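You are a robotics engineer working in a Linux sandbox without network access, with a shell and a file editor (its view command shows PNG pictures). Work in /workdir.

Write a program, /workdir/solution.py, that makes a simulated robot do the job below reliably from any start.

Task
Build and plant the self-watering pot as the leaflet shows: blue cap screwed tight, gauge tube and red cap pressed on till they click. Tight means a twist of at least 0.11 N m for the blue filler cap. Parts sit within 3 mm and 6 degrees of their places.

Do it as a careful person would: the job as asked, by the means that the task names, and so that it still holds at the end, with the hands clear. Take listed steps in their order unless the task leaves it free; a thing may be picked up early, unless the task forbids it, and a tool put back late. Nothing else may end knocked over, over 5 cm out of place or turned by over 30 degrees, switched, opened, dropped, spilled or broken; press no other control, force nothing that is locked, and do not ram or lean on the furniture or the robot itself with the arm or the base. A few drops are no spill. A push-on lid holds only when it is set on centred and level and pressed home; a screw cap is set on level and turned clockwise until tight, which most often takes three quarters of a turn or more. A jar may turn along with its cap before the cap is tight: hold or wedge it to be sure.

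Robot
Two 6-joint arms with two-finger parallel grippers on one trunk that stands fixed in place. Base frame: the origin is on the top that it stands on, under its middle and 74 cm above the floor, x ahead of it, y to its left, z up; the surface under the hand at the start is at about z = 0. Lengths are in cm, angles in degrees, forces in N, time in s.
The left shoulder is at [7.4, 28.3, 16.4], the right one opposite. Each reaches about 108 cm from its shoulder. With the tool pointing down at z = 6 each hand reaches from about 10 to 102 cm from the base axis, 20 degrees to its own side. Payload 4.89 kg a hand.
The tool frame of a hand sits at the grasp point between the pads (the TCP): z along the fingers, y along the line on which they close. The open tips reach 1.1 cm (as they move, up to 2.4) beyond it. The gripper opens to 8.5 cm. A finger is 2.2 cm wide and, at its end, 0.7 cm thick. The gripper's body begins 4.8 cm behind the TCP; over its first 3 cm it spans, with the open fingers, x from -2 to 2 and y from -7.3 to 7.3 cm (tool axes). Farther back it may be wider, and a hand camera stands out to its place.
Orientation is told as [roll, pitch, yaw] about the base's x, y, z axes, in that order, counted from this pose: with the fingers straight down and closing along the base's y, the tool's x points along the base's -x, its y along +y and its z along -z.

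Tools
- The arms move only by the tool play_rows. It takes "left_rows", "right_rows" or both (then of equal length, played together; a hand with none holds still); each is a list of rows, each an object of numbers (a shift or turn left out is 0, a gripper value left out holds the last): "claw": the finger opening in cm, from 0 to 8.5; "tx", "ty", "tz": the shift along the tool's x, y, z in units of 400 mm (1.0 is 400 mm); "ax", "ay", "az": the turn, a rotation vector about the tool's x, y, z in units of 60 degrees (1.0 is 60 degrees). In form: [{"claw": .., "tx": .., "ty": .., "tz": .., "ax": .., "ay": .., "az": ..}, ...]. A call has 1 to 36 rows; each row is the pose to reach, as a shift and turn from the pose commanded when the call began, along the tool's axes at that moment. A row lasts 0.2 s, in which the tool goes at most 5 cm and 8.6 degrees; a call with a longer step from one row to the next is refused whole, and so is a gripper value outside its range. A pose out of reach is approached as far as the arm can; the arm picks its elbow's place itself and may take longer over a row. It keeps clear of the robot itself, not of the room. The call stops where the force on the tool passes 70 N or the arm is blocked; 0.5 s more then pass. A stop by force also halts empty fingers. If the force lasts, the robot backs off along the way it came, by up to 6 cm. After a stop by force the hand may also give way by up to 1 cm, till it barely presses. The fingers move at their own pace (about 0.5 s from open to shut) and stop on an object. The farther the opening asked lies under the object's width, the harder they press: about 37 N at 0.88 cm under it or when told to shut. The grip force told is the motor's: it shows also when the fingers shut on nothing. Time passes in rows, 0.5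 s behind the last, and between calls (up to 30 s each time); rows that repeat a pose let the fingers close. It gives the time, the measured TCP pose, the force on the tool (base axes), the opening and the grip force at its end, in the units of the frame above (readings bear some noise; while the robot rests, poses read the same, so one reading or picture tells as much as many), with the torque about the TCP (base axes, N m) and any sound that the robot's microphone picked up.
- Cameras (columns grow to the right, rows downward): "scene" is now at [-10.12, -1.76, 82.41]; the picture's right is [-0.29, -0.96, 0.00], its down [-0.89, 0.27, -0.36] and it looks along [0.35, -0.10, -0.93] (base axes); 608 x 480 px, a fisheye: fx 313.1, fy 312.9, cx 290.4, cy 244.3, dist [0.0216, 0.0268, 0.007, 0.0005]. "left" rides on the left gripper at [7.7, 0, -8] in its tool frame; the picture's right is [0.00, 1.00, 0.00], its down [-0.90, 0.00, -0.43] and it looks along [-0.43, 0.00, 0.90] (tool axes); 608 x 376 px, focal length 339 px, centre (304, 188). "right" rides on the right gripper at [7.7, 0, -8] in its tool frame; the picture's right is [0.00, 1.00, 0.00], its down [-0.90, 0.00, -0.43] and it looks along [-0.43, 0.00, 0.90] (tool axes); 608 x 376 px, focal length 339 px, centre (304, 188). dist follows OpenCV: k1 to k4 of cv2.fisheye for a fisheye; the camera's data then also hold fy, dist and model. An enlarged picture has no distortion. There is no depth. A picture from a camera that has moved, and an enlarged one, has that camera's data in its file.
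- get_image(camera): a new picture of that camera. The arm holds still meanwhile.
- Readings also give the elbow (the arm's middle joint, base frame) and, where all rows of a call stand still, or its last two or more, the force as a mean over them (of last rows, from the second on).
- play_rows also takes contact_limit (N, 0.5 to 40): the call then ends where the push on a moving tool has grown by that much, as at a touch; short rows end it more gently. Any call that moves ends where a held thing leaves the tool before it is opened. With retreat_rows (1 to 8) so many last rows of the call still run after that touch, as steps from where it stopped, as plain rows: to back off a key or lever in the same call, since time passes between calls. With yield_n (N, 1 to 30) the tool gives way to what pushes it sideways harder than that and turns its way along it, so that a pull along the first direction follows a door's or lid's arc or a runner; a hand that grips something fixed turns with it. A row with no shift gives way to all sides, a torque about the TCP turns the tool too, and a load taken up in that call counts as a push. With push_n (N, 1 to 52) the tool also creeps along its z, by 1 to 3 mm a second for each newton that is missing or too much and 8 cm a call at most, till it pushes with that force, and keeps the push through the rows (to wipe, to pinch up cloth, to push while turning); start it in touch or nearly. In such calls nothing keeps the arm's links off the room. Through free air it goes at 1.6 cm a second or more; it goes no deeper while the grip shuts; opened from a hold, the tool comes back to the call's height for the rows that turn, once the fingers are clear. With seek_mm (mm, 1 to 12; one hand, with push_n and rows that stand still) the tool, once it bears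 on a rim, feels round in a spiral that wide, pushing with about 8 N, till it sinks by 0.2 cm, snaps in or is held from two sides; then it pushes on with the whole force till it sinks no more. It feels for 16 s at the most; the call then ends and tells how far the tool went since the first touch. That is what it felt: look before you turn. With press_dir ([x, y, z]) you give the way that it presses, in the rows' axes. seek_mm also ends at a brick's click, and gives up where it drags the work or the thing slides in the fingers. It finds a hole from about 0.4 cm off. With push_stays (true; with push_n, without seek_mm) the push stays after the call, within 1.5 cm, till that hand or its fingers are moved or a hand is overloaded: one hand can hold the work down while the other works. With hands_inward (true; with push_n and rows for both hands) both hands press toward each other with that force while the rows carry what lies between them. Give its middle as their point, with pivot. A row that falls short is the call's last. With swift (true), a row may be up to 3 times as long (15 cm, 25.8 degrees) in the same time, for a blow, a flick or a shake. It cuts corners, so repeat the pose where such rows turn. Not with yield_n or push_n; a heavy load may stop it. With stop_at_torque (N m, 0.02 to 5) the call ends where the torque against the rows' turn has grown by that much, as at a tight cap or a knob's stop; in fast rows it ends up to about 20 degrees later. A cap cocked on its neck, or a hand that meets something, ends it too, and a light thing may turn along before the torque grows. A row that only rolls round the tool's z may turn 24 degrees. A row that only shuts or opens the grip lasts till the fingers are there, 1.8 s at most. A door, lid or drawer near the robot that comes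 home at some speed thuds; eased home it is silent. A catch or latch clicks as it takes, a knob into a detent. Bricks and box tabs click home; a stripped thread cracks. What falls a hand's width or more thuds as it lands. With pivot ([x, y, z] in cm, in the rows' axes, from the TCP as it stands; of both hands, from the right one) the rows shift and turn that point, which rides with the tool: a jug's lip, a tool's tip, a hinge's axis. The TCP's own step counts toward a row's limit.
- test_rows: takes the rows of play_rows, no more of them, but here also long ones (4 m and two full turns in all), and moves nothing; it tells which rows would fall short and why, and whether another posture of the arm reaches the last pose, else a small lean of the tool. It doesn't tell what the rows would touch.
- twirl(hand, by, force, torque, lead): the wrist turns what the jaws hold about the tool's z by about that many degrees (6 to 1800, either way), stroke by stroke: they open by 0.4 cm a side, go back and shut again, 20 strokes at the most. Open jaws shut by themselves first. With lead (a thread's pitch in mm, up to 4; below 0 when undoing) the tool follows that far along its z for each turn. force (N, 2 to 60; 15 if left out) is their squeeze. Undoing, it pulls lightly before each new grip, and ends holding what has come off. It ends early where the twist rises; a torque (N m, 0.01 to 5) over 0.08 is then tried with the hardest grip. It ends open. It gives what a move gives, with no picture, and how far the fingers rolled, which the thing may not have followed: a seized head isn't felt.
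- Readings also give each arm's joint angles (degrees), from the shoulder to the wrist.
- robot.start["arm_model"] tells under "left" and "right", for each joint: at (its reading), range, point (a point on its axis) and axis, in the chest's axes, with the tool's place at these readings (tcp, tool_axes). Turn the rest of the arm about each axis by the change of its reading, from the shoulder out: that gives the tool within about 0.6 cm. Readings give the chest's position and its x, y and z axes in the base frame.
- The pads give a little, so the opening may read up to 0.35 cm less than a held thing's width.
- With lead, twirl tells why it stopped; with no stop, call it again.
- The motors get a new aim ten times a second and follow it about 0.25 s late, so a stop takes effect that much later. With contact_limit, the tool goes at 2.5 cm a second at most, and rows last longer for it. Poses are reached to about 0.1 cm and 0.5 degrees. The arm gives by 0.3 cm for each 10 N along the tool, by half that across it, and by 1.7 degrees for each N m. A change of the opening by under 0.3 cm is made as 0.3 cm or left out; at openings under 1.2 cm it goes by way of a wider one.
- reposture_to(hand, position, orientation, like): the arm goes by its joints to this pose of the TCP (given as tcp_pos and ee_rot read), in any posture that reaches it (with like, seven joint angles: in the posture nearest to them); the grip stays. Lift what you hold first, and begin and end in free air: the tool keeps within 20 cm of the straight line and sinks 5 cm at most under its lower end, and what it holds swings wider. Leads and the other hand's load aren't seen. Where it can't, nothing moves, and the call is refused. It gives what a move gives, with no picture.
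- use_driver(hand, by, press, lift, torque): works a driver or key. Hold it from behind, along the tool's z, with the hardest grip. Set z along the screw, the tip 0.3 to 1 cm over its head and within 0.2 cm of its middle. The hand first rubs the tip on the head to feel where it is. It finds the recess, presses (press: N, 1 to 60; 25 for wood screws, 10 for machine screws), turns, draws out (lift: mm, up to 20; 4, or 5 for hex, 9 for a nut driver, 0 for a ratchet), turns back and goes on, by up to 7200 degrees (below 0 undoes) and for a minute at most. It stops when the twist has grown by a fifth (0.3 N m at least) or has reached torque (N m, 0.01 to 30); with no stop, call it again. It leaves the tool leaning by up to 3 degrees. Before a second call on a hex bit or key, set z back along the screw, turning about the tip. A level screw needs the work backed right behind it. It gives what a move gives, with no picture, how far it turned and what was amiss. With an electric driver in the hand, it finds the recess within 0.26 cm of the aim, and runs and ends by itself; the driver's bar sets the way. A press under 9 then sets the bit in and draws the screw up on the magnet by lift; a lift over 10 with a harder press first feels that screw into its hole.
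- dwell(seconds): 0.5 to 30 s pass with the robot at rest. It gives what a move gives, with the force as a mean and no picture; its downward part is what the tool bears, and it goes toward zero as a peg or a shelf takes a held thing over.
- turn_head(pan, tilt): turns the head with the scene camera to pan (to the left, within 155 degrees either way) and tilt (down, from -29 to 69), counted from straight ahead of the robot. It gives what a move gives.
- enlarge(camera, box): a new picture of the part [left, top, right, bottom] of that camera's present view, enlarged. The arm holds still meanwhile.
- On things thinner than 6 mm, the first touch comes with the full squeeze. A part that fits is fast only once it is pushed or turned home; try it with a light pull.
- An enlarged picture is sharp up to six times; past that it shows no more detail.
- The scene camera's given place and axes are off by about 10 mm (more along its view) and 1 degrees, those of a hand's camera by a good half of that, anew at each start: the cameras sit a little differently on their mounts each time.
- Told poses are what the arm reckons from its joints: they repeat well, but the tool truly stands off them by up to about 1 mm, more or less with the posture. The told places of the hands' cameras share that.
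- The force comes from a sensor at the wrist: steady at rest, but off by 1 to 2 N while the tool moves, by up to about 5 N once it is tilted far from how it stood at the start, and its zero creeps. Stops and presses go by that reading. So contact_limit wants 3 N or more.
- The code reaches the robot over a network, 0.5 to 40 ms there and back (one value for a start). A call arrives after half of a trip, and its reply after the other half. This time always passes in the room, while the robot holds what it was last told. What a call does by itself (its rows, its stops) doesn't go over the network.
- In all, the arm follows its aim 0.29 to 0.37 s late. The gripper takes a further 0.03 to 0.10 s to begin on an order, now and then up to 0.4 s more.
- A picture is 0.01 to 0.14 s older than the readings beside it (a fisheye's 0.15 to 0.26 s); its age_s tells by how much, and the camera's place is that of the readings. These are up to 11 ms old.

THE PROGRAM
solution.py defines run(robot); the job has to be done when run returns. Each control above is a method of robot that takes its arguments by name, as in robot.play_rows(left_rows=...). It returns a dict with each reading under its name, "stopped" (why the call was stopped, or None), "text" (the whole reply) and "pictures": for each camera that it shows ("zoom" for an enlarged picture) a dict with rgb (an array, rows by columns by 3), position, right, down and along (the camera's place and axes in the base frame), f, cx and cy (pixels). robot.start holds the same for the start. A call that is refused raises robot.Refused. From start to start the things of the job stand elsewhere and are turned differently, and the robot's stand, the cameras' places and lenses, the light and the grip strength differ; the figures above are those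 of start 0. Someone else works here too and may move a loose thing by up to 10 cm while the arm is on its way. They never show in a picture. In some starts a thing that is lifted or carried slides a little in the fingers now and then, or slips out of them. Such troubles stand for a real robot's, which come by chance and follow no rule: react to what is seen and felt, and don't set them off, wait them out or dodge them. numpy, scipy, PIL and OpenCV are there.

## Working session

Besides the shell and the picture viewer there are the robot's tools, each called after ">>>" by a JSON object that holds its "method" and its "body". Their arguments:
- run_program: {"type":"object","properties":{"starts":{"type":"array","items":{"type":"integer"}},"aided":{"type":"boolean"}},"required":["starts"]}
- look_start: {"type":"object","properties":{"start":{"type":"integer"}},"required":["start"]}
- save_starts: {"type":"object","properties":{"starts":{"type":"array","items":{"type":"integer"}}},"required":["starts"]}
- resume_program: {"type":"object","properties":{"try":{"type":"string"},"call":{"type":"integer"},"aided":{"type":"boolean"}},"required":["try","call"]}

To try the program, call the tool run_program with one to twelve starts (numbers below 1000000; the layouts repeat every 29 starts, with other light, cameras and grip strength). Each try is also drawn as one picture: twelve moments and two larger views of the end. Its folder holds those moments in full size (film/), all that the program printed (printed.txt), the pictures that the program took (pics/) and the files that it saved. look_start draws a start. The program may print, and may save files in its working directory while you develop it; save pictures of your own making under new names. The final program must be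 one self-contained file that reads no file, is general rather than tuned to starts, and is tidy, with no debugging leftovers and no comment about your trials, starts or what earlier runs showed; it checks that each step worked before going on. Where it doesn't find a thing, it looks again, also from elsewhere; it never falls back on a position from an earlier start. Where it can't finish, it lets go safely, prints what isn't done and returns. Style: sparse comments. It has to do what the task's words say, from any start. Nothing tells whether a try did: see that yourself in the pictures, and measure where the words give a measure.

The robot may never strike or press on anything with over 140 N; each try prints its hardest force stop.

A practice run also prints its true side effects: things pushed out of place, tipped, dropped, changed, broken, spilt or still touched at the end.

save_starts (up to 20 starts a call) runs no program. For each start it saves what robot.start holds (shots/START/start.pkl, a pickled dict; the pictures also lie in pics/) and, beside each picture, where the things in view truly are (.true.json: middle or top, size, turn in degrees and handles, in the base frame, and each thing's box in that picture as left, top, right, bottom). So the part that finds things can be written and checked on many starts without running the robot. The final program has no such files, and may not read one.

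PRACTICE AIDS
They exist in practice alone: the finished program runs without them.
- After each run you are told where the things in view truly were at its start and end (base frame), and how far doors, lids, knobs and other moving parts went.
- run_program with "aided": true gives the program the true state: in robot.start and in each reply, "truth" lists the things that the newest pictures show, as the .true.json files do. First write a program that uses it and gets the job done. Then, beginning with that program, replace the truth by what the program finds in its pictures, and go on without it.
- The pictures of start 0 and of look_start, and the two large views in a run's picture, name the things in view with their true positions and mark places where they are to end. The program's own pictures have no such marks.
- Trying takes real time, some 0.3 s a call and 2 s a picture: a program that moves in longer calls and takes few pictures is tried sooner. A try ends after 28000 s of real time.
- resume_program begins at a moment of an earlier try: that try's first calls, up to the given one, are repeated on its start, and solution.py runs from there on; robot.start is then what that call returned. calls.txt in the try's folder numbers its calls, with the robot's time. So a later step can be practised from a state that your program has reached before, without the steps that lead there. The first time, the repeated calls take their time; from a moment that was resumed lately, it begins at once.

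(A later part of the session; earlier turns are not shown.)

>>> {"method": "run_program", "body": {"starts": [8], "aided": true}}

```text
start 8: the program ran to its end; ended at 69 s after 38 calls; force stops 0; side effects: none; picture: runs/008_start8/film.png
truly, at the start (base frame, cm): pot tank middle [37.0, 8.0, 2.8], turned 95.0 degrees; grey deck middle [49.5, 34.1, 2.3], turned 12.0 degrees; green strainer middle [32.9, -30.9, 2.1], turned -96.0 degrees; black inner pot middle [41.0, -21.0, 2.6], turned -90.0 degrees; baby alocasia middle [40.3, -31.0, 4.5], turned -90.0 degrees; blue filler cap middle [27.6, -45.8, 1.2], turned 114.0 degrees; clear gauge tube middle [28.0, 25.5, 2.9], turned -90.0 degrees; red gauge cap middle [24.3, -36.5, 1.1], turned -70.0 degrees; self-watering pot leaflet middle [60.5, 3.0, 13.3], turned -90.0 degrees; teal planter tray middle [35.0, -26.0, 0.8], turned -90.0 degrees; blue planter tray middle [35.0, 32.0, 0.8], turned -90.0 degrees
truly, at the end (base frame, cm): pot tank middle [37.0, 8.0, 2.8], turned 95.0 degrees; grey deck middle [49.5, 34.1, 2.3], turned 12.0 degrees; green strainer middle [32.9, -30.9, 2.1], turned -96.0 degrees; black inner pot middle [41.0, -21.0, 2.6], turned -90.0 degrees; baby alocasia middle [40.3, -31.0, 4.5], turned -90.0 degrees; blue filler cap middle [27.6, -45.8, 1.2], turned 114.0 degrees; clear gauge tube middle [28.0, 25.5, 2.9], turned -90.0 degrees; red gauge cap middle [24.3, -36.5, 1.1], turned -70.0 degrees; teal planter tray middle [35.0, -26.0, 0.8], turned -90.0 degrees; self-watering pot leaflet middle [60.5, 3.0, 13.3], turned -90.0 degrees; blue planter tray middle [35.0, 32.0, 0.8], turned -90.0 degrees; blue towel middle [26.9, 57.0, 2.0], its own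 corners [[25.0, 57.3, 0.1], [18.5, 52.8, 1.2], [35.0, 51.6, 1.5], [41.3, 53.4, 0.1]], 21% lying open
8.5 8.51 stopped in row 22 (right hand): the force on the tool changed by as much as was asked; the commanded pose now lies on the row's line, as far along as the tool got 0.022787814990048005 [0.1, 0.7, 1.4]
6 6.0 stopped in row 21 (right hand): the force on the tool changed by as much as was asked; the commanded pose now lies on the row's line, as far along as the tool got -0.0019227214559811578 [-0.4, -0.2, 1.2]
3 2.99 stopped in row 20 (right hand): the force on the tool changed by as much as was asked; the commanded pose now lies on the row's line, as far along as the tool got -0.011814083694916544 [-0.4, -0.7, 1.0]
0 0.0 stopped in row 19 (right hand): the force on the tool changed by as much as was asked; the commanded pose now lies on the row's line, as far along as the tool got -0.023635208501673777 [-0.1, -0.2, 1.8]
time: 66.7
left_tcp_pos: [40.12, 29.96, 34.98]
left_ee_rot: [-0.1, 0.0, -0.3]
left_contact_force: [0.1, -0.2, -0.1]
left_moment: [0.03, 0.01, 0.0]
left_width: 8.51
left_grasp_force: 0.1
left_joint angles: [-2.4, -21.4, 0.0, 106.7, 85.3, 89.9, -2.7]
left_elbow: [-9.49, 40.59, 56.0]
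right_tcp_pos: [26.02, -3.04, 2.4]
right_ee_rot: [0.3, 0.1, 0.1]
right_contact_force: [-0.1, -0.2, 1.8]
right_moment: [0.02, 0.0, 0.0]
right_width: 0.0
right_grasp_force: 25.4
right_joint angles: [44.8, 11.2, 0.0, 132.3, 143.6, 89.7, 44.7]
right_elbow: [11.4, -35.7, 58.11]
right joints allow a turn about the tool's z of: [130.0, -220.0]
chest position: [0.01, -0.01, 16.4]
chest axes: [[1.0, 0.0, 0.0], [0.0, 1.0, 0.0], [0.0, 0.0, 1.0]]
head pan, tilt: [7.2, 52.9]
stopped in row 19 (right hand): the force on the tool changed by as much as was asked; the commanded pose now lies on the row's line, as far along as the tool got
dict_keys(['stopped', 'text', 'time', 'left_tcp_pos', 'left_ee_rot', 'left_contact_force', 'left_moment', 'left_width', 'left_grasp_force', 'left_joint angles', 'left_elbow', 'right_tcp_pos', 'right_ee_rot', 'right_contact_force', 'right_moment', 'right_width', 'right_grasp_force', 'right_joint angles', 'right_elbow', "right joints allow a turn about the tool's z of", 'chest position', 'chest axes', 'head pan, tilt', 'stopped in row 19 (right hand)', 'truth', 'pictures'])
```

```bash
cd /workdir; wc -l src/*.py; cat src/a_head.py src/b_shape.py src/c_kit.py
```

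```text
   77 src/a_head.py
   81 src/b_shape.py
   42 src/c_kit.py
  161 src/d_view.py
   80 src/e_find.py
  100 src/f_arm.py
  541 total
"""Builds and plants the self-watering pot. Lengths are in cm, angles in degrees, poses are 4x4 matrices."""
import cv2
import numpy as np
from scipy.ndimage import gaussian_filter1d
from scipy.optimize import least_squares
from scipy.spatial.transform import Rotation

UP = np.array([0.0, 0.0, 1.0])
FINGERS_DOWN = np.diag([-1.0, 1.0, -1.0])


class Trouble(Exception):
    """A step did not work out."""


# ---------------------------------------------------------------- poses

def pose(p=(0, 0, 0), R=None):
    T = np.eye(4)
    T[:3, 3] = p
    if R is not None:
        T[:3, :3] = R
    return T


def turn(vector):
    return Rotation.from_rotvec(vector, degrees=True).as_matrix()


def turn_vector(R):
    return Rotation.from_matrix(R).as_rotvec(degrees=True)


def flat(x, y, z, yaw=0.0):
    return pose((x, y, z), turn(yaw * UP))


def apply(T, X):
    return np.asarray(X, float) @ T[:3, :3].T + T[:3, 3]


def inv(T):
    return pose(-T[:3, :3].T @ T[:3, 3], T[:3, :3].T)


def shifted(T, by):
    return pose(T[:3, 3] + by, T[:3, :3])


def nudged(T, d):
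    return pose(T[:3, 3] + d[:3], turn(d[3:]) @ T[:3, :3])


def unit(v):
    v = np.asarray(v, float)
    return v / np.maximum(np.linalg.norm(v, axis=-1, keepdims=True), 1e-9)


def angle(a, b):
    return float(np.degrees(np.arccos(np.clip(unit(a) @ unit(b), -1, 1))))


def swing(a, b):
    """The shortest turn that takes direction a to direction b."""
    return turn(unit(np.cross(a, b)) * angle(a, b))


def heading(v):
    return float(np.degrees(np.arctan2(v[1], v[0])))


def wrap(a):
    return (a + 180) % 360 - 180


def gap(A, B):
    return float(np.linalg.norm(A[:3, 3] - B[:3, 3]))


# ---------------------------------------------------------------- shapes

class Shape:
    """Turned bodies (x, y, outline of (r, z) from the foot outward and up) and boxes, with their visible edges."""
    CELL = 0.02

    def __init__(self, lathes=(), boxes=(), lines=(), rings=(), spacing=0.15, clear=False):
        self.lathes = [(np.array([x, y]), np.array(outline, float)) for x, y, outline in lathes]
        self.boxes = [(np.array(lo, float), np.array(hi, float)) for lo, hi in boxes]
        self.spacing, self.clear = spacing, clear
        circles = [(*c, r, z) for c, outline in self.lathes for r, z in outline if r > 0.05] + list(rings)
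        parts = [self.circle(*c) for c in circles] + [self.line(a, b) for a, b in lines]
        self.points, self.tangents = (np.vstack([p[i] for p in parts] or [np.zeros((0, 3))]) for i in (0, 1))
        self.sections = [self.section(outline) for _, outline in self.lathes]

    def circle(self, x, y, r, z):
        a = np.linspace(0, 2 * np.pi, int(np.clip(6.3 * r / self.spacing, 8, 90)), endpoint=False)
        return np.c_[x + r * np.cos(a), y + r * np.sin(a), 0 * a + z], np.c_[-np.sin(a), np.cos(a), 0 * a]

    def line(self, a, b):
        a, b = np.array(a, float), np.array(b, float)
        n = max(1, int(np.linalg.norm(b - a) / self.spacing))
        return a + np.outer((np.arange(n) + 0.5) / n, b - a), np.tile(unit(b - a), (n, 1))

    def section(self, outline):
        cells = np.round((outline + (0, 0.2 - outline[:, 1].min())) / self.CELL).astype(np.int32)
        grid = np.zeros(cells.max(0)[::-1] + 10, np.uint8)
        cv2.fillPoly(grid, [cells], 1)
        return cv2.erode(grid, np.ones((3, 3), np.uint8)) > 0

    def edges(self, eye):
        """Points and directions of the creases and of the outline seen from eye."""
        parts = [(self.points, self.tangents)]
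        for centre, outline in self.lathes:
            away = eye[:2] - centre
            for (r0, z0), (r1, z1) in zip(outline, outline[1:]):
                if z1 - z0 < 0.25 or r0 < 0.05:
                    continue
                c = (r0 + (r1 - r0) / (z1 - z0) * (eye[2] - z0)) / max(np.hypot(*away), 1e-6)
                for a in np.arctan2(away[1], away[0]) + np.arccos(c) * np.array([1, -1]) if abs(c) < 1 else ():
                    out = np.array([np.cos(a), np.sin(a)])
                    parts.append(self.line((*(centre + r0 * out), z0), (*(centre + r1 * out), z1)))
        return np.vstack([p[0] for p in parts]), np.vstack([p[1] for p in parts])

    def contains(self, X):
        inside = np.zeros(X.shape[:-1], bool)
        for (centre, outline), grid in zip(self.lathes, self.sections):
            r = np.hypot(X[..., 0] - centre[0], X[..., 1] - centre[1]) / self.CELL + 0.5
            z = (X[..., 2] + 0.2 - outline[:, 1].min()) / self.CELL + 0.5
            near = (r < grid.shape[1]) & (z >= 0) & (z < grid.shape[0])
            inside[near] |= grid[z[near].astype(int), r[near].astype(int)]
        for lo, hi in self.boxes:
            within = True
            for i in range(3):
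                within = within & (X[..., i] > lo[i] + 0.03) & (X[..., i] < hi[i] - 0.03)
            inside |= within
        return inside

    def hides(self, X, eye):
        steps = np.r_[np.arange(0.06, 1.5, 0.07), np.arange(1.5, 6, 0.14), np.arange(6, 18, 0.3)]
        return self.contains((X[:, None] + unit(eye - X)[:, None] * steps[:, None]).astype(np.float32)).any(1)


def rectangle(x, y, z, at=(0, 0)):
    corners = [(at[0] + i * x, at[1] + j * y, z) for i, j in ((1, 1), (-1, 1), (-1, -1), (1, -1))]
    return list(zip(corners, corners[1:] + corners[:1]))


def tip_depth(width):
    """How far the finger tips reach beyond the TCP at this opening."""
    return float(np.sqrt(5.75 ** 2 - (width / 2 - 0.55) ** 2) - 3.3)


def fingers(width):
    y, tip = width / 2, tip_depth(width)
    blocks = [(1.2, y - 0.05, y + 0.95, tip - 5, tip + 0.1), (1.2, y, y + 1.7, tip - 5, tip - 1.7),
              (1.9, y - 0.3, y + 3.2, tip - 8, tip - 3.6)]
    return Shape(boxes=[((-x, min(s * a, s * b), z0), (x, max(s * a, s * b), z1))
                        for x, a, b, z0, z1 in blocks for s in (1, -1)])


# ---------------------------------------------------------------- the kit

def turned(outline, spacing=0.1, **more):
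    return Shape([(0, 0, outline)], spacing=spacing, **more)


def walls(outer, inner, z0, z1):
    (X, Y), (x, y) = outer, inner
    return [((-X, -Y, z0), (X, -y, z1)), ((-X, y, z0), (X, Y, z1)), ((-X, -Y, z0), (-x, Y, z1)), ((x, -Y, z0), (X, Y, z1))]


TANK_FLOOR, TANK_RIM, DECK_TOP = 0.6, 5.6, 5.0
POT_AT, GAUGE_AT, FILLER_AT = (-4.0, 0.0), (2.0, 2.8), (5.2, -2.0)
WICK_SOCKET = [(0.95, 0.6), (0.95, 1.7), (0.69, 1.7), (0.55, 1.52), (0.55, 0.6)]
FLOAT_SOCKET = [(1.29, 0.6), (1.29, 1.8), (1.02, 1.8), (0.89, 1.55), (0.89, 0.6)]
POT_RING = [(2.9, 0), (2.9, 1.1), (2.66, 1.1), (2.54, 0.98), (2.54, -0.5)]
GAUGE_BOSS = [(0.63, 0), (0.63, 0.8), (0.5, 0.95), (0.36, 0.95), (0.36, -0.5)]
FILLER_NECK = [(1.13, 0), (1.13, 1.2), (0.86, 1.2), (0.76, 1.1), (0.76, -0.5)]

TANK_WALLS = walls((8.5, 5.25), (7.9, 4.65), 0, 5.4) + walls((8.5, 5.25), (8.1, 4.85), 0, TANK_RIM)
TANK_LINES = (rectangle(8.5, 5.25, TANK_RIM) + rectangle(8.1, 4.85, TANK_RIM) + rectangle(7.9, 4.65, 5.4)
              + [(a, (*a[:2], 0.4)) for a, _ in rectangle(8.5, 5.25, TANK_RIM)])
TANK = Shape([(*POT_AT, WICK_SOCKET), (*GAUGE_AT, FLOAT_SOCKET)], TANK_WALLS, TANK_LINES, spacing=0.25)
SOCKETS = Shape([(*POT_AT, WICK_SOCKET), (*GAUGE_AT, FLOAT_SOCKET)], TANK_WALLS)
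DECK = Shape([(*POT_AT, POT_RING), (*GAUGE_AT, GAUGE_BOSS), (*FILLER_AT, FILLER_NECK)],
             [((-7.8, -4.55, -0.5), (7.8, 4.55, 0))], rectangle(7.8, 4.55, 0) + rectangle(7.8, 4.55, -0.5), spacing=0.25)
WICK = turned([(0, 0), (0.41, 0), (0.5, 0.13), (0.5, 2.67), (0.41, 2.8), (0, 2.8)], 0.07)
FLOAT = turned([(0, 0), (0.7, 0), (0.8, 0.15), (0.8, 2.25), (0.71, 2.4), (0.165, 2.4), (0.165, 7.2), (0.08, 7.5), (0, 7.5)])
STRAINER = turned([(0, 0), (0.62, 0), (0.7, 0.1), (0.7, 2.4), (1.08, 2.4), (1.08, 3.3), (0.62, 3.3), (0.62, 2.4), (0, 2.4)])
BLUE_CAP = turned([(1.17, 0), (1.49, 0), (1.49, 2.14), (1.35, 2.3), (0, 2.3), (0, 2.05), (1.17, 2.05)])
TUBE = turned([(0.92, 0), (0.92, 4.88), (0.84, 5.0), (0.67, 5.0), (0.67, 0)], clear=True,
              rings=[(0, 0, 0.92, 2.97), (0, 0, 0.92, 3.79)])
RED_CAP = turned([(0.95, 0), (1.22, 0), (1.22, 1.2), (1.05, 1.4), (0, 1.4), (0, 1.1), (0.95, 1.1)])
POT = turned([(0.56, 0), (2.1, 0), (2.47, 3.1), (2.8, 3.1), (2.8, 4.3), (2.26, 4.3), (2.15, 4.2), (1.82, 0.5), (0.56, 0.5)], 0.2)
PLANT = turned([(0, 0), (1.71, 0), (2.05, 2.7), (2.05, 4.85), (1.9, 5.05), (0, 5.05)], 0.2)
TRAY = Shape(lines=rectangle(14.5, 12.5, 1.6) + rectangle(14.2, 12.2, 1.6), spacing=0.5)
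HOLDERS = {bore: turned([(bore + 0.62, 0), (bore + 0.62, h), (bore + 0.1, h), (bore, h - 0.1), (bore, 0)])
           for bore, h in ((0.58, 0.9), (0.88, 1.0), (0.98, 1.2))}
TRAY_FLOOR = 0.4
TABLE = np.array([(8.0, -62.0), (66.0, 62.0)])
```

```bash
cd /workdir; cat src/d_view.py src/e_find.py src/f_arm.py
```

```text
# ---------------------------------------------------------------- pictures

class View:
    """One picture of a hand's camera with the pose that the tool had."""

    def __init__(self, picture, eye, blockers=()):
        self.rgb, self.eye, self.blockers = picture["rgb"], eye, list(blockers)
        self.f, self.centre = picture["f"], np.array([picture["cx"], picture["cy"]]) - 0.5
        self.told = told_pose(picture)
        self.size = np.array(self.rgb.shape[1::-1])
        self.slopes = {}

    @property
    def pose(self):
        return self.told @ self.eye.error

    @property
    def tool(self):
        return self.told @ inv(self.eye.mount)

    def project(self, X):
        c = apply(inv(self.pose), X)
        return self.centre + self.f * c[..., :2] / np.maximum(c[..., 2:], 1e-3)

    def ray(self, uv):
        d = (np.asarray(uv, float) - self.centre) / self.f
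        return unit(np.concatenate([d, np.ones_like(d[..., :1])], -1)) @ self.pose[:3, :3].T

    def on_plane(self, uv, z):
        d, start = self.ray(uv), self.pose[:3, 3]
        return start + d * (z - start[2]) / np.minimum(d[..., 2:], -1e-3)

    def shows(self, X, others=(), margin=4):
        uv = self.project(X)
        seen = ((uv > margin) & (uv < self.size - 1 - margin)).all(-1)
        for shape, T in [*others, *((shape, self.tool @ held) for shape, held in self.blockers)]:
            if not shape.clear:
                seen[seen] = ~shape.hides(apply(inv(T), X[seen]), apply(inv(T), self.pose[:3, 3]))
        return seen

    def colours(self, X):
        return sample(self.rgb, self.project(X)[None])[0].astype(float)

    def slope(self, blur):
        """Image gradients, scaled so that a sharp step reads as its relative contrast."""
        blur = round(1.4 ** round(np.log(blur) / np.log(1.4)), 2)
        if blur not in self.slopes:
            smooth = cv2.GaussianBlur(np.log(self.rgb.astype(np.float32) + 30), (0, 0), blur)
            gain = 2.5 * np.hypot(blur, 0.9) / 8
            self.slopes[blur] = [cv2.Sobel(smooth, -1, i, 1 - i, scale=gain) for i in (1, 0)]
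        return self.slopes[blur]


def told_pose(picture):
    axes = np.array([picture["right"], picture["down"], picture["along"]], float).T
    return pose(picture["position"], Rotation.from_matrix(axes).as_matrix())


def sample(image, uv):
    uv = uv.astype(np.float32)
    return cv2.remap(image, uv[..., 0], uv[..., 1], cv2.INTER_LINEAR, borderMode=cv2.BORDER_REPLICATE)


class Probe:
    """The picture's edges that lie across a shape's edges, within reach of where the shape is thought to be."""
    HALF = 24

    def __init__(self, view, shape, T, reach, others=()):
        camera = view.pose[:3, 3]
        local, along = shape.edges(apply(inv(T), camera))
        X, along = apply(T, local), along @ T[:3, :3].T
        seen = view.shows(X, [(shape, T), *others]) & (np.abs((unit(X - camera) * along).sum(1)) < 0.97)
        self.view, self.local, self.points = view, local[seen], X[seen]
        X, along = X[seen], along[seen]
        self.across = unit(np.cross(X - camera, along))
        self.pixel = float(np.linalg.norm(apply(T, shape.points.mean(0)) - camera) / view.f)
        self.step = max(reach / self.HALF, 0.4 * self.pixel)
        self.strength = self.offset = np.zeros((len(X), 2 * self.HALF + 1))
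        if len(X):
            self.scan(view, X, along)

    def scan(self, view, X, along):
        offsets = np.arange(-self.HALF, self.HALF + 1) * self.step
        uv = view.project(X[:, None] + self.across[:, None] * offsets[:, None])
        t = unit(view.project(X + 0.01 * along) - view.project(X))[:, None].astype(np.float32)
        gx, gy = (sample(g, uv) for g in view.slope(max(1.0, 0.8 * self.step / self.pixel)))
        normal = np.linalg.norm(gx * t[..., 1:] - gy * t[..., :1], axis=-1)
        tangent = np.linalg.norm(gx * t[..., :1] + gy * t[..., 1:], axis=-1)
        before, after = np.roll(normal, 1, 1), np.roll(normal, -1, 1)
        peak = (normal > before) & (normal >= after) & ((uv > 2) & (uv < view.size - 3)).all(-1)
        peak[:, [0, -1]] = False
        clean = np.maximum(normal - 1.5 * tangent, 0)
        self.strength = peak * clean ** 2 / (clean ** 2 + 0.07 ** 2)
        self.offset = offsets + self.step * 0.5 * (before - after) / np.minimum(before - 2 * normal + after, -1e-9)

    def lever(self, origin):
        """How a shift and a turn about origin move each edge across itself."""
        return np.c_[self.across, np.radians(np.cross(self.points - origin, self.across))]

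    def nearest(self, expected, width):
        """The best edge near each expected offset, and the trust in it."""
        trust = self.strength * np.exp(-0.5 * ((self.offset - expected[:, None]) / width) ** 2)
        best = trust.argmax(1)[:, None]
        return np.take_along_axis(self.offset, best, 1)[:, 0], np.take_along_axis(trust, best, 1)[:, 0]

    def merit(self, expected, width):
        cells = max(width / self.step, 0.7)
        field = np.minimum(gaussian_filter1d(self.strength, cells, 1, mode="constant") * cells * 2.5, 1)
        field = np.pad(field - 0.5 * field.mean(1, keepdims=True), ((0, 0), (1, 1)))
        index = np.clip(np.rint(expected / self.step).astype(int) + self.HALF + 1, 0, field.shape[1] - 1)
        return np.take_along_axis(field, index, 1).sum(0)


def settle(probes, levers, leeway, pull, widths):
    """Least squares on the nearest edges; leeway is each unknown's spread about pull."""
    d = np.zeros(len(leeway))
    for width in widths:
        H, g = np.eye(len(d)), pull / np.maximum(leeway, 1e-9)
        for probe, J in zip(probes, levers):
            spread = max(width, 0.9 * probe.pixel)
            offset, trust = probe.nearest(J @ d, spread)
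            weighted = (J * leeway).T * trust / (3 * spread) ** 2
            H, g = H + weighted @ (J * leeway), g + weighted @ offset
        d = np.linalg.solve(H, g) * leeway
    return d


def hunt(probes, levers, leeway, reach):
    """Random search for the shift and turn that lay the most edges on edges."""
    random = np.random.default_rng(0)
    best, spread = np.zeros((1, len(leeway))), 1.0
    for width, count in ((reach / 10, 2500), (reach / 16, 1000), (reach / 24, 1000)):
        tries = best[random.integers(len(best), size=count)] + spread * random.normal(size=(count, len(leeway)))
        tries = np.vstack([best, tries]) * (leeway > 0)
        merit = sum(p.merit(J @ (tries * leeway).T, width) for p, J in zip(probes, levers))
        merit = merit / max(1, sum(len(J) for J in levers)) - 0.003 * (tries ** 2).sum(1)
        best, spread = tries[np.argsort(-merit)[:25]], spread * 0.3
    return best[0] * leeway


def fit(shape, T, views, leeway, reach=0.5, others=(), pivot=(0, 0, 0)):
    """The pose near T that suits the views, and the share of edges found there.

    leeway is the expected error of T in its own axes: three shifts and three turns about pivot.
    """
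    leeway, total = np.array(leeway, float), np.zeros(6)
    T = T @ pose(pivot)
    axes = np.kron(np.eye(2), T[:3, :3])
    for i, span in enumerate([reach] * (reach > 0.15) + [min(reach, 0.25), 0.1]):
        probes = [Probe(view, shape, T @ inv(pose(pivot)), span, others) for view in views]
        levers = [p.lever(T[:3, 3]) @ axes for p in probes]
        if i == 0 and reach > 0.15:
            d = hunt(probes, levers, leeway, span)
        else:
            d = settle(probes, levers, leeway, -total, span * np.array([0.3, 0.25, 0.2, 0.15, 0.15, 0.15]))
        T, total = nudged(T, axes @ d), total + d
    found = [p.nearest(J @ d, max(0.025, 1.2 * p.pixel))[1] for p, J in zip(probes, levers)]
    count = sum(map(len, found))
    return T @ inv(pose(pivot)), float(sum(map(np.sum, found)) / max(count, 40))


# ---------------------------------------------------------------- finding things

class Plan:
    """A picture laid flat on level planes, to search it for outlines seen from above."""

    def __init__(self, view, cell):
        self.view, self.cell, self.layers = view, cell, {}
        corners = view.on_plane(np.array([[0, 0], [1, 0], [0, 1], [1, 1]]) * view.size, 0)[:, :2]
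        self.corner = np.maximum(corners.min(0), TABLE[0])
        far = np.maximum(np.minimum(corners.max(0), TABLE[1]), self.corner + 1)
        self.grid = np.stack(np.meshgrid(*(np.arange(a, b, cell) for a, b in zip(self.corner, far))), -1)

    def layer(self, z):
        """Edge directions at height z, as the cosine and sine of twice their angle."""
        if z not in self.layers:
            uv = self.view.project(np.dstack([self.grid, np.full(self.grid.shape[:2], z)]))
            blur = max(0.5, 0.4 * self.cell * self.view.f / self.view.pose[2, 3])
            image = sample(cv2.GaussianBlur(np.log(self.view.rgb.astype(np.float32) + 30), (0, 0), blur), uv)
            gx, gy = (cv2.Sobel(image, -1, i, 1 - i, scale=0.33) for i in (1, 0))
            xx, yy, xy = (gx * gx).sum(-1), (gy * gy).sum(-1), (gx * gy).sum(-1)
            inside = ((uv > 2) & (uv < self.view.size - 3)).all(-1)
            weight = inside / (xx + yy + 0.15 ** 2)
            self.layers[z] = [cv2.GaussianBlur((m * weight).astype(np.float32), (0, 0), 0.7) for m in (xx - yy, 2 * xy)]
        return self.layers[z]

    def search(self, shape, rest, yaws=(0,), count=4, apart=1.0):
        """The likeliest poses of a shape that lies as rest does, turned by one of the yaws."""
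        above = apply(inv(rest), 1e3 * UP)
        local, along = shape.edges(above)
        seen = shape.clear | ~shape.hides(local, above)
        X, along = apply(rest, local[seen]), along[seen] @ rest[:3, :3].T
        level = np.hypot(along[:, 0], along[:, 1]) > 0.7
        X, along = X[level], along[level]
        heights = np.round(X[:, 2].max() - np.round(X[:, 2].max() - X[:, 2]), 1)
        half = int(np.hypot(X[:, 0], X[:, 1]).max() / self.cell) + 2
        best, which = np.full(self.grid.shape[:2], -1.0), np.zeros(self.grid.shape[:2])
        for yaw in yaws:
            cells = np.rint((X @ turn(yaw * UP).T)[:, :2] / self.cell).astype(int) + half
            double = 2 * (np.arctan2(along[:, 1], along[:, 0]) + np.radians(yaw))
            score = 0
            for z in np.unique(heights):
                for image, wave in zip(self.layer(z), (np.cos, np.sin)):
                    kernel = np.zeros((2 * half + 1,) * 2, np.float32)
                    np.add.at(kernel, tuple(cells[heights == z].T[::-1]), -wave(double[heights == z]) / len(X))
                    score = score + cv2.filter2D(image, -1, kernel, borderType=cv2.BORDER_CONSTANT)
            which[score > best] = yaw
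            best = np.maximum(best, score)
        found = []
        for _ in range(count):
            row, column = np.unravel_index(best.argmax(), best.shape)
            found.append((float(best[row, column]), flat(*self.grid[row, column], 0, which[row, column]) @ rest))
            cv2.circle(best, (int(column), int(row)), int(apart / self.cell), -1, -1)
        return found


def fit_tank(view, T, leeway=(0.5, 0.5, 0.03, 0, 0, 2), reach=1.0):
    """Fits the empty tank and tells its ends apart by the sockets."""
    T, quality = fit(TANK, T, [view], leeway, reach)
    ways = [T, T @ flat(0, 0, 0, 180)]
    T = max(ways, key=lambda way: fit(SOCKETS, way, [view], (0.1, 0.1, 0, 0, 0, 0), 0.3)[1])
    return fit(TANK, T, [view], np.array(leeway) / 4, 0.15)


def camera_error(arm, views, tank):
    """Solves for how the camera truly sits on its mount from views of the tank; also gives the misfit."""
    marks = np.array([a for a, _ in rectangle(8.3, 5, TANK_RIM)] + [(*POT_AT, 1.7), (*GAUGE_AT, 1.8)])
    seen = [apply(inv(view.pose) @ fit_tank(view, tank, (0.5, 0.5, 0.4, 0.7, 0.7, 1.5), 1.3)[0], marks) for view in views]

    def unpack(x):
        return pose(x[:3], turn(x[3:6])), nudged(tank, np.r_[x[6:8], 0, 0, 0, x[8]])

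    def misfit(x):
        error, T = unpack(x)
        expected = [apply(inv(view.told @ error) @ T, marks) for view in views]
        return np.ravel([(a[:, :2] / a[:, 2:] - b[:, :2] / b[:, 2:]) * b[:, 2:] for a, b in zip(expected, seen)])

    solved = least_squares(lambda x: np.r_[misfit(x), 0.03 * x[:6]], np.zeros(9))
    return *unpack(solved.x), float(np.abs(misfit(solved.x)).max())


# ---------------------------------------------------------------- arms

def aimed(yaw, direction=-UP):
    """The tool's axes: fingers down at this yaw, then swung to point along direction."""
    return swing(-UP, direction) @ turn(yaw * UP) @ FINGERS_DOWN


def yaw_of(R):
    return heading(-(swing(R[:, 2], -UP) @ R)[:, 0])


class Arm:
    """One arm with its gripper and its camera."""

    def __init__(self, rig, name):
        self.rig, self.name = rig, name
        start = rig.robot.start
        model = start["arm_model"][name]
        joints = np.array(model["point"]) + start["chest position"]
        self.base = joints[0, :2]
        self.side = float(np.sign(self.base[1]))
        self.offset = abs((np.array(model["tcp"]) - model["point"][0]) @ model["axis"][1])
        self.mount = inv(self.tool) @ told_pose(start["pictures"][name])
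        self.error, self.load = np.eye(4), []

    def reading(self, what):
        return self.rig.readings[f"{self.name}_{what}"]

    @property
    def tool(self):
        R = Rotation.from_euler("xyz", self.reading("ee_rot"), degrees=True).as_matrix()
        return pose(self.reading("tcp_pos"), R @ FINGERS_DOWN)

    @property
    def width(self):
        return float(self.reading("width"))

    def wrist(self, T):
        """How far the wrist stands from the arm's base, and the heading of the arm's plane."""
        away = apply(T, (0, 0, -24.2))[:2] - self.base
        far = np.hypot(*away)
        return far, heading(away) + self.side * np.degrees(np.arcsin(min(1, self.offset / far)))

    def twist(self, T):
        """The roll of the last joint from the middle of its range."""
        return wrap(yaw_of(T[:3, :3]) - self.wrist(T)[1])

    def path(self, A, B, step=4.6, turn_step=8.0):
        a, b = (self.wrist(T)[1] + self.twist(T) for T in (A, B))
        sweep = abs(b - a) + angle(A[:3, 2], B[:3, 2])
        n = int(np.ceil(max(gap(A, B) / step, sweep / turn_step, 1e-6)))
        shares = np.arange(1, n + 1) / n if n < 3 else np.r_[0.4, np.arange(1, n), n - 0.45, n - 0.12, n] / n
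        return [pose(A[:3, 3] + s * (B[:3, 3] - A[:3, 3]), aimed(a + s * (b - a), A[:3, 2] + s * (B[:3, 2] - A[:3, 2])))
                for s in shares]

    def rows(self, poses, claw=None):
        rows, back = [], inv(self.tool)
        for T in poses:
            step = back @ T
            values = np.r_[step[:3, 3] / 40, turn_vector(step[:3, :3]) / 60]
            rows.append(dict(zip(("tx", "ty", "tz", "ax", "ay", "az"), map(float, values))))
            if claw is not None:
                rows[-1]["claw"] = float(np.clip(claw, 0, 8.5))
        return {f"{self.name}_rows": rows}

    def play(self, poses, claw=None, **options):
        return self.rig.call("play_rows", **self.rows(poses, claw), **options)

    def move(self, goal, claw=None, step=4.6, **options):
        """Goes straight to goal and comes to rest; returns why it stopped short, or None."""
        for _ in range(6):
            start = self.tool
            poses = self.path(start, goal, step)
            leg = [T for T in poses[:34] if np.linalg.norm(turn_vector(start[:3, :3].T @ T[:3, :3])) < 165]
            leg = poses[:next((i for i, T in enumerate(poses) if i >= len(leg) or T is not leg[i]), len(poses))]
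            reply = self.play(leg + leg[-1:] * 2, claw, **options)
            if reply["stopped"] or len(leg) == len(poses):
                break
        return reply["stopped"] or (None if gap(self.tool, goal) < 0.4 else "fell short")

    def picture(self, around=None, radius=None):
        """The whole view, or the part of it enlarged that holds a ball of this radius."""
        if around is None:
            picture = self.rig.call("get_image", camera=self.name)["pictures"][self.name]
        else:
            lens = self.rig.robot.start["pictures"][self.name]
            size = np.array(lens["rgb"].shape[1::-1])
            c = apply(inv(self.tool @ self.mount @ self.error), around)
            half = size / 2 * np.clip(lens["f"] * radius * np.linalg.norm(c) / c[2] ** 2 / (size[1] / 2), 1 / 6, 1)
            middle = np.clip((lens["cx"], lens["cy"]) + lens["f"] * c[:2] / c[2], half, size - half)
            box = [int(round(v)) for v in (*(middle - half), *(middle + half))]
            picture = self.rig.call("enlarge", camera=self.name, box=box)["pictures"]["zoom"]
        return View(picture, self, [(fingers(self.width), np.eye(4)), *self.load])

    def eyeing(self, X, distance, yaw, lean=0.0):
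        """The tool's pose that has X in mid-picture; at a lean of 25 the camera looks straight down."""
        R = turn(yaw * UP) @ turn((0, lean, 0)) @ FINGERS_DOWN
        return pose(X - R @ apply(self.mount, (0, 0, distance)), R)
```

```bash
cd /workdir; cat dev/lib.py dev/rig0.py dev/showlog.py dev/mont.py; cat dev/t1.py; ls runs; ls runs/008_start8; ls shots | head -50
```

```text
import pickle, sys, glob, time
src=''.join(open(f).read() for f in sorted(glob.glob('/workdir/src/*.py')))
exec(src)
from mont import montage
_g=open('/workdir/dev/geo.py').read(); exec(_g[_g.index('def draw'):])
class E:
    def __init__(s,m): s.mount=m; s.error=np.eye(4)
def load(run):
    log=pickle.load(open(run+'/log.pkl','rb')); eyes={l['hand']:E(l['mount']) for l in log}
    return log,[View(l['pic'],eyes[l['hand']],[(fingers(l['width']),np.eye(4))]) for l in log],eyes
import pickle
class Rig:
    def __init__(s, robot): s.robot = robot; s.readings = robot.start; s.truth = {o["name"]: o for o in robot.start.get("truth", [])}
    def call(s, name, **kw):
        o = getattr(s.robot, name)(**kw)
        if "left_tcp_pos" in o: s.readings = o
        for t in o.get("truth", []): s.truth[t["name"]] = t
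        return o
LOG = []
import sys, pickle, cv2, numpy as np
from mont import montage
log=pickle.load(open(sys.argv[1]+'/log.pkl','rb')); tags=sys.argv[4].split(',')
sel=[(i,e) for i,e in enumerate(log) if e['tag'] in tags or str(i) in tags]
cv2.imwrite('/tmp/m.png' if len(sys.argv)<6 else sys.argv[5],montage([np.ascontiguousarray(e['pic']['rgb'][...,::-1]) for i,e in sel],int(sys.argv[2]),float(sys.argv[3]),[f"{i} {e['tag']}" for i,e in sel]))
import sys, cv2, numpy as np
def montage(ims, cols, scale=1.0, labels=None):
    ims=[cv2.resize(i,None,fx=scale,fy=scale,interpolation=cv2.INTER_AREA) if scale!=1 else i.copy() for i in ims]
    H=max(i.shape[0] for i in ims); W=max(i.shape[1] for i in ims)
    rows=(len(ims)+cols-1)//cols
    out=np.zeros((rows*H,cols*W,3),np.uint8)
    for k,i in enumerate(ims):
        if labels: cv2.putText(i,str(labels[k]),(3,14),0,0.45,(0,255,255),1)
        out[k//cols*H:k//cols*H+i.shape[0],k%cols*W:k%cols*W+i.shape[1]]=i
    return out
if __name__=="__main__":
    out,cols,scale=sys.argv[1],int(sys.argv[2]),float(sys.argv[3])
    fs=sys.argv[4:]; flip=False
    if fs[0]=='flip': flip=True; fs=fs[1:]
    ims=[cv2.imread(f) for f in fs]
    if flip: ims=[np.ascontiguousarray(i[::-1,::-1]) for i in ims]
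    cv2.imwrite(out,montage(ims,cols,scale,[f.split('/')[-1][:-4] for f in fs]))
from lib import *
for s in (1,3,8,10,17,21,22,24,26,27):
    run=f'../runs/007_start{s}'; log,V,eyes=load(run); truth=pickle.load(open(run+'/truth.pkl','rb')); out={}
    for h in ('left','right'):
        t0=time.time()
        get=lambda tag:[v for l,v in zip(log,V) if l['tag']==tag and l['hand']==h]
        v=get('mid')[0]
        c=Plan(v,.25).search(TANK,np.eye(4),range(0,180,3),2,6)
        T,q=fit_tank(v,c[0][1],(.5,.5,.4,.7,.7,2))
        T=flat(*T[:2,3],0,heading(T[:3,0])); t1=time.time()
        err,T2,mis=camera_error(eyes[h],get('calz'),T); eyes[h].error=err; out[h]=err
        tt=truth['pot tank']
        print(s,h[0],np.round([c[0][0],c[1][0],q],2),'err',err[:3,3].round(2),turn_vector(err[:3,:3]).round(2),'mis %.3f'%mis,'tank',(T2[:2,3]-tt['centre'][:2]).round(2),round(wrap(heading(T2[:3,0])-tt['yaw']),2),'t %.1f %.1f'%(t1-t0,time.time()-t1))
    pickle.dump(out,open(run+'/err.pkl','wb'))
003_start0
004_start0
005_start0
006_start1
007_start1
007_start10
007_start17
007_start21
007_start22
007_start24
007_start26
007_start27
007_start3
007_start8
008_start8
calls.txt
film
film.png
log.pkl
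pics
printed.txt
solution.py
0
1
10
11
12
13
14
15
16
17
18
19
2
20
21
22
23
24
25
26
27
28
29
3
30
31
32
33
34
35
36
37
38
39
4
5
6
7
8
9
```

```bash
cd /workdir/dev; python3 showlog.py ../runs/008_start8 3 0.8 grip /tmp/m.png; python3 showlog.py ../runs/008_start8 3 0.6 own /tmp/m2.png; cat ../runs/008_start8/solution.py | tail -50; cat geo.py | head -60
```

```text
    def picture(self, around=None, radius=None):
        """The whole view, or the part of it enlarged that holds a ball of this radius."""
        if around is None:
            picture = self.rig.call("get_image", camera=self.name)["pictures"][self.name]
        else:
            lens = self.rig.robot.start["pictures"][self.name]
            size = np.array(lens["rgb"].shape[1::-1])
            c = apply(inv(self.tool @ self.mount @ self.error), around)
            half = size / 2 * np.clip(lens["f"] * radius * np.linalg.norm(c) / c[2] ** 2 / (size[1] / 2), 1 / 6, 1)
            middle = np.clip((lens["cx"], lens["cy"]) + lens["f"] * c[:2] / c[2], half, size - half)
            box = [int(round(v)) for v in (*(middle - half), *(middle + half))]
            picture = self.rig.call("enlarge", camera=self.name, box=box)["pictures"]["zoom"]
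        return View(picture, self, [(fingers(self.width), np.eye(4)), *self.load])

    def eyeing(self, X, distance, yaw, lean=0.0):
        """The tool's pose that has X in mid-picture; at a lean of 25 the camera looks straight down."""
        R = turn(yaw * UP) @ turn((0, lean, 0)) @ FINGERS_DOWN
        return pose(X - R @ apply(self.mount, (0, 0, distance)), R)
import pickle
class Rig:
    def __init__(s, robot): s.robot = robot; s.readings = robot.start; s.truth = {o["name"]: o for o in robot.start.get("truth", [])}
    def call(s, name, **kw):
        o = getattr(s.robot, name)(**kw)
        if "left_tcp_pos" in o: s.readings = o
        for t in o.get("truth", []): s.truth[t["name"]] = t
        return o
LOG = []
def run(robot):
    rig = Rig(robot); L, R = Arm(rig, "left"), Arm(rig, "right")
    def snap(a, tag, *k):
        v = a.picture(*k)
        LOG.append(dict(tag=tag, hand=a.name, pic=dict(rgb=v.rgb, f=v.f, cx=v.centre[0] + .5, cy=v.centre[1] + .5, position=v.told[:3, 3], right=v.told[:3, 0], down=v.told[:3, 1], along=v.told[:3, 2]), pose=(a.tool[:3, 3], a.tool[:3, :3]), width=a.width, mount=a.mount, other=R.tool, ow=R.width))
    def go(a, T, **k):
        r = a.move(T, **k)
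        if r: print(a.name, T[:3, 3].round(1), r)
    for a in (L, R): go(a, shifted(a.tool, (0, 0, 37 - a.tool[2, 3])))
    go(R, pose((38, -18, 22), aimed(-90)))
    go(L, L.eyeing(np.array([38, -18, 28]), 42, -90, -62))
    for yaw, w in ((90, 8.5), (90, 6), (90, 3), (90, 1), (0, 3)):
        go(R, pose((38, -18, 22), aimed(yaw if yaw == 0 else -90)), claw=w); rig.call("dwell", seconds=1)
        snap(L, "grip", np.array([38, -18, 29]), 11); snap(R, "own")
    go(L, pose((40, 30, 35), aimed(0)))
    for w in (8.5, 6, 3, 0):
        go(R, pose((26, -3, tip_depth(w) + 6), aimed(0)), claw=w); go(R, pose((26, -3, tip_depth(w) + .8), aimed(0)))
        T = R.tool
        o = R.play([shifted(T, (0, 0, -.05 * i)) for i in range(1, 30)], contact_limit=3)
        print(w, R.width, o["stopped"], R.tool[2, 3] - tip_depth(R.width), o["right_contact_force"])
    print(o["text"]); print(o.keys())
    go(R, shifted(R.tool, (0, 0, 10)))
    pickle.dump(LOG, open("log.pkl", "wb"))
import pickle, sys
exec(open('/workdir/src/a_head.py').read()+open('/workdir/src/b_shape.py').read()+open('/workdir/src/d_view.py').read())
from mont import montage
class E: pass
def load(run):
    log=pickle.load(open(run+'/log.pkl','rb')); cal=pickle.load(open(run+'/cal.pkl','rb')); eyes={}
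    for h in cal:
        e=E(); e.error=pose(cal[h][3:],turn(cal[h][:3]).T)
        Ms=[inv(pose(*l['pose']))@told_pose(l['pic']) for l in log if l['hand']==h]
        e.mount=pose(np.mean([m[:3,3] for m in Ms],0),Rotation.from_matrix([m[:3,:3] for m in Ms]).mean().as_matrix()); eyes[h]=e
    return log,[View(l['pic'],eyes[l['hand']],[(fingers(l.get('width',8.5)),np.eye(4))]) for l in log],eyes
def draw(view,items,others=(),gain=1.,scale=1):
    im=np.ascontiguousarray((255*(view.rgb[...,::-1]/255.)**(1/gain)).astype('u1'))
    if scale!=1: im=cv2.resize(im,None,fx=scale,fy=scale,interpolation=cv2.INTER_CUBIC)
    for shape,T in items:
        p=Probe(view,shape,T,.1,others)
        if not len(p.points): continue
        tr=p.nearest(np.zeros(len(p.points)),max(.025,1.2*p.pixel))[1]
        for (u,v),t in zip((view.project(p.points)+.5)*scale-.5,tr):
            cv2.circle(im,(int(round(u*16)),int(round(v*16))),14,(0,255,0) if t>.3 else (255,0,255),-1,cv2.LINE_AA,4)
    return im
def fitgeo(make,par,T,views,leeway,others=(),sig=.1,reach=.5):
    names=list(par); x=np.array([par[k] for k in names],float)
    mk=lambda x:make(**dict(zip(names,x)))
    T,q=fit(mk(x),T,views,leeway,reach,others); x0=x.copy()
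    for it,wd in enumerate((.06,.04,.03,.02,.02)):
        s=mk(x); probes=[Probe(v,s,T,.15,others) for v in views]; levers=[]; axes=np.kron(np.eye(2),T[:3,:3])
        alts=[mk(x+1e-5*np.eye(len(x))[k]) for k in range(len(x))]
        from scipy.spatial import cKDTree
        for p in probes:
            eye=apply(inv(T),p.view.pose[:3,3]); cols=[]
            base=s.edges(eye)[0]; idx=cKDTree(base).query(p.local)[1]
            for a in alts:
                e=a.edges(eye)[0]
                dX=(e[idx]-p.local)/1e-5 if len(e)==len(base) else 0*p.local
                cols.append((dX@T[:3,:3].T*p.across).sum(1))
            levers.append(np.c_[p.lever(T[:3,3])@axes,np.array(cols).T])
        d=settle(probes,levers,np.r_[leeway,[sig]*len(x)],np.r_[np.zeros(6),x0-x],[wd]*6)
        T=nudged(T,axes@d[:6]); x=x+d[6:]
    T,q=fit(mk(x),T,views,leeway,.1,others)
    print({k:round(float(v),3) for k,v in zip(names,x)},T[:3,3].round(3),'yaw',round(heading(T[:3,0]),2),'tilt',round(angle(T[:3,2],UP),2),'q',round(q,2))
    return mk(x),T
```

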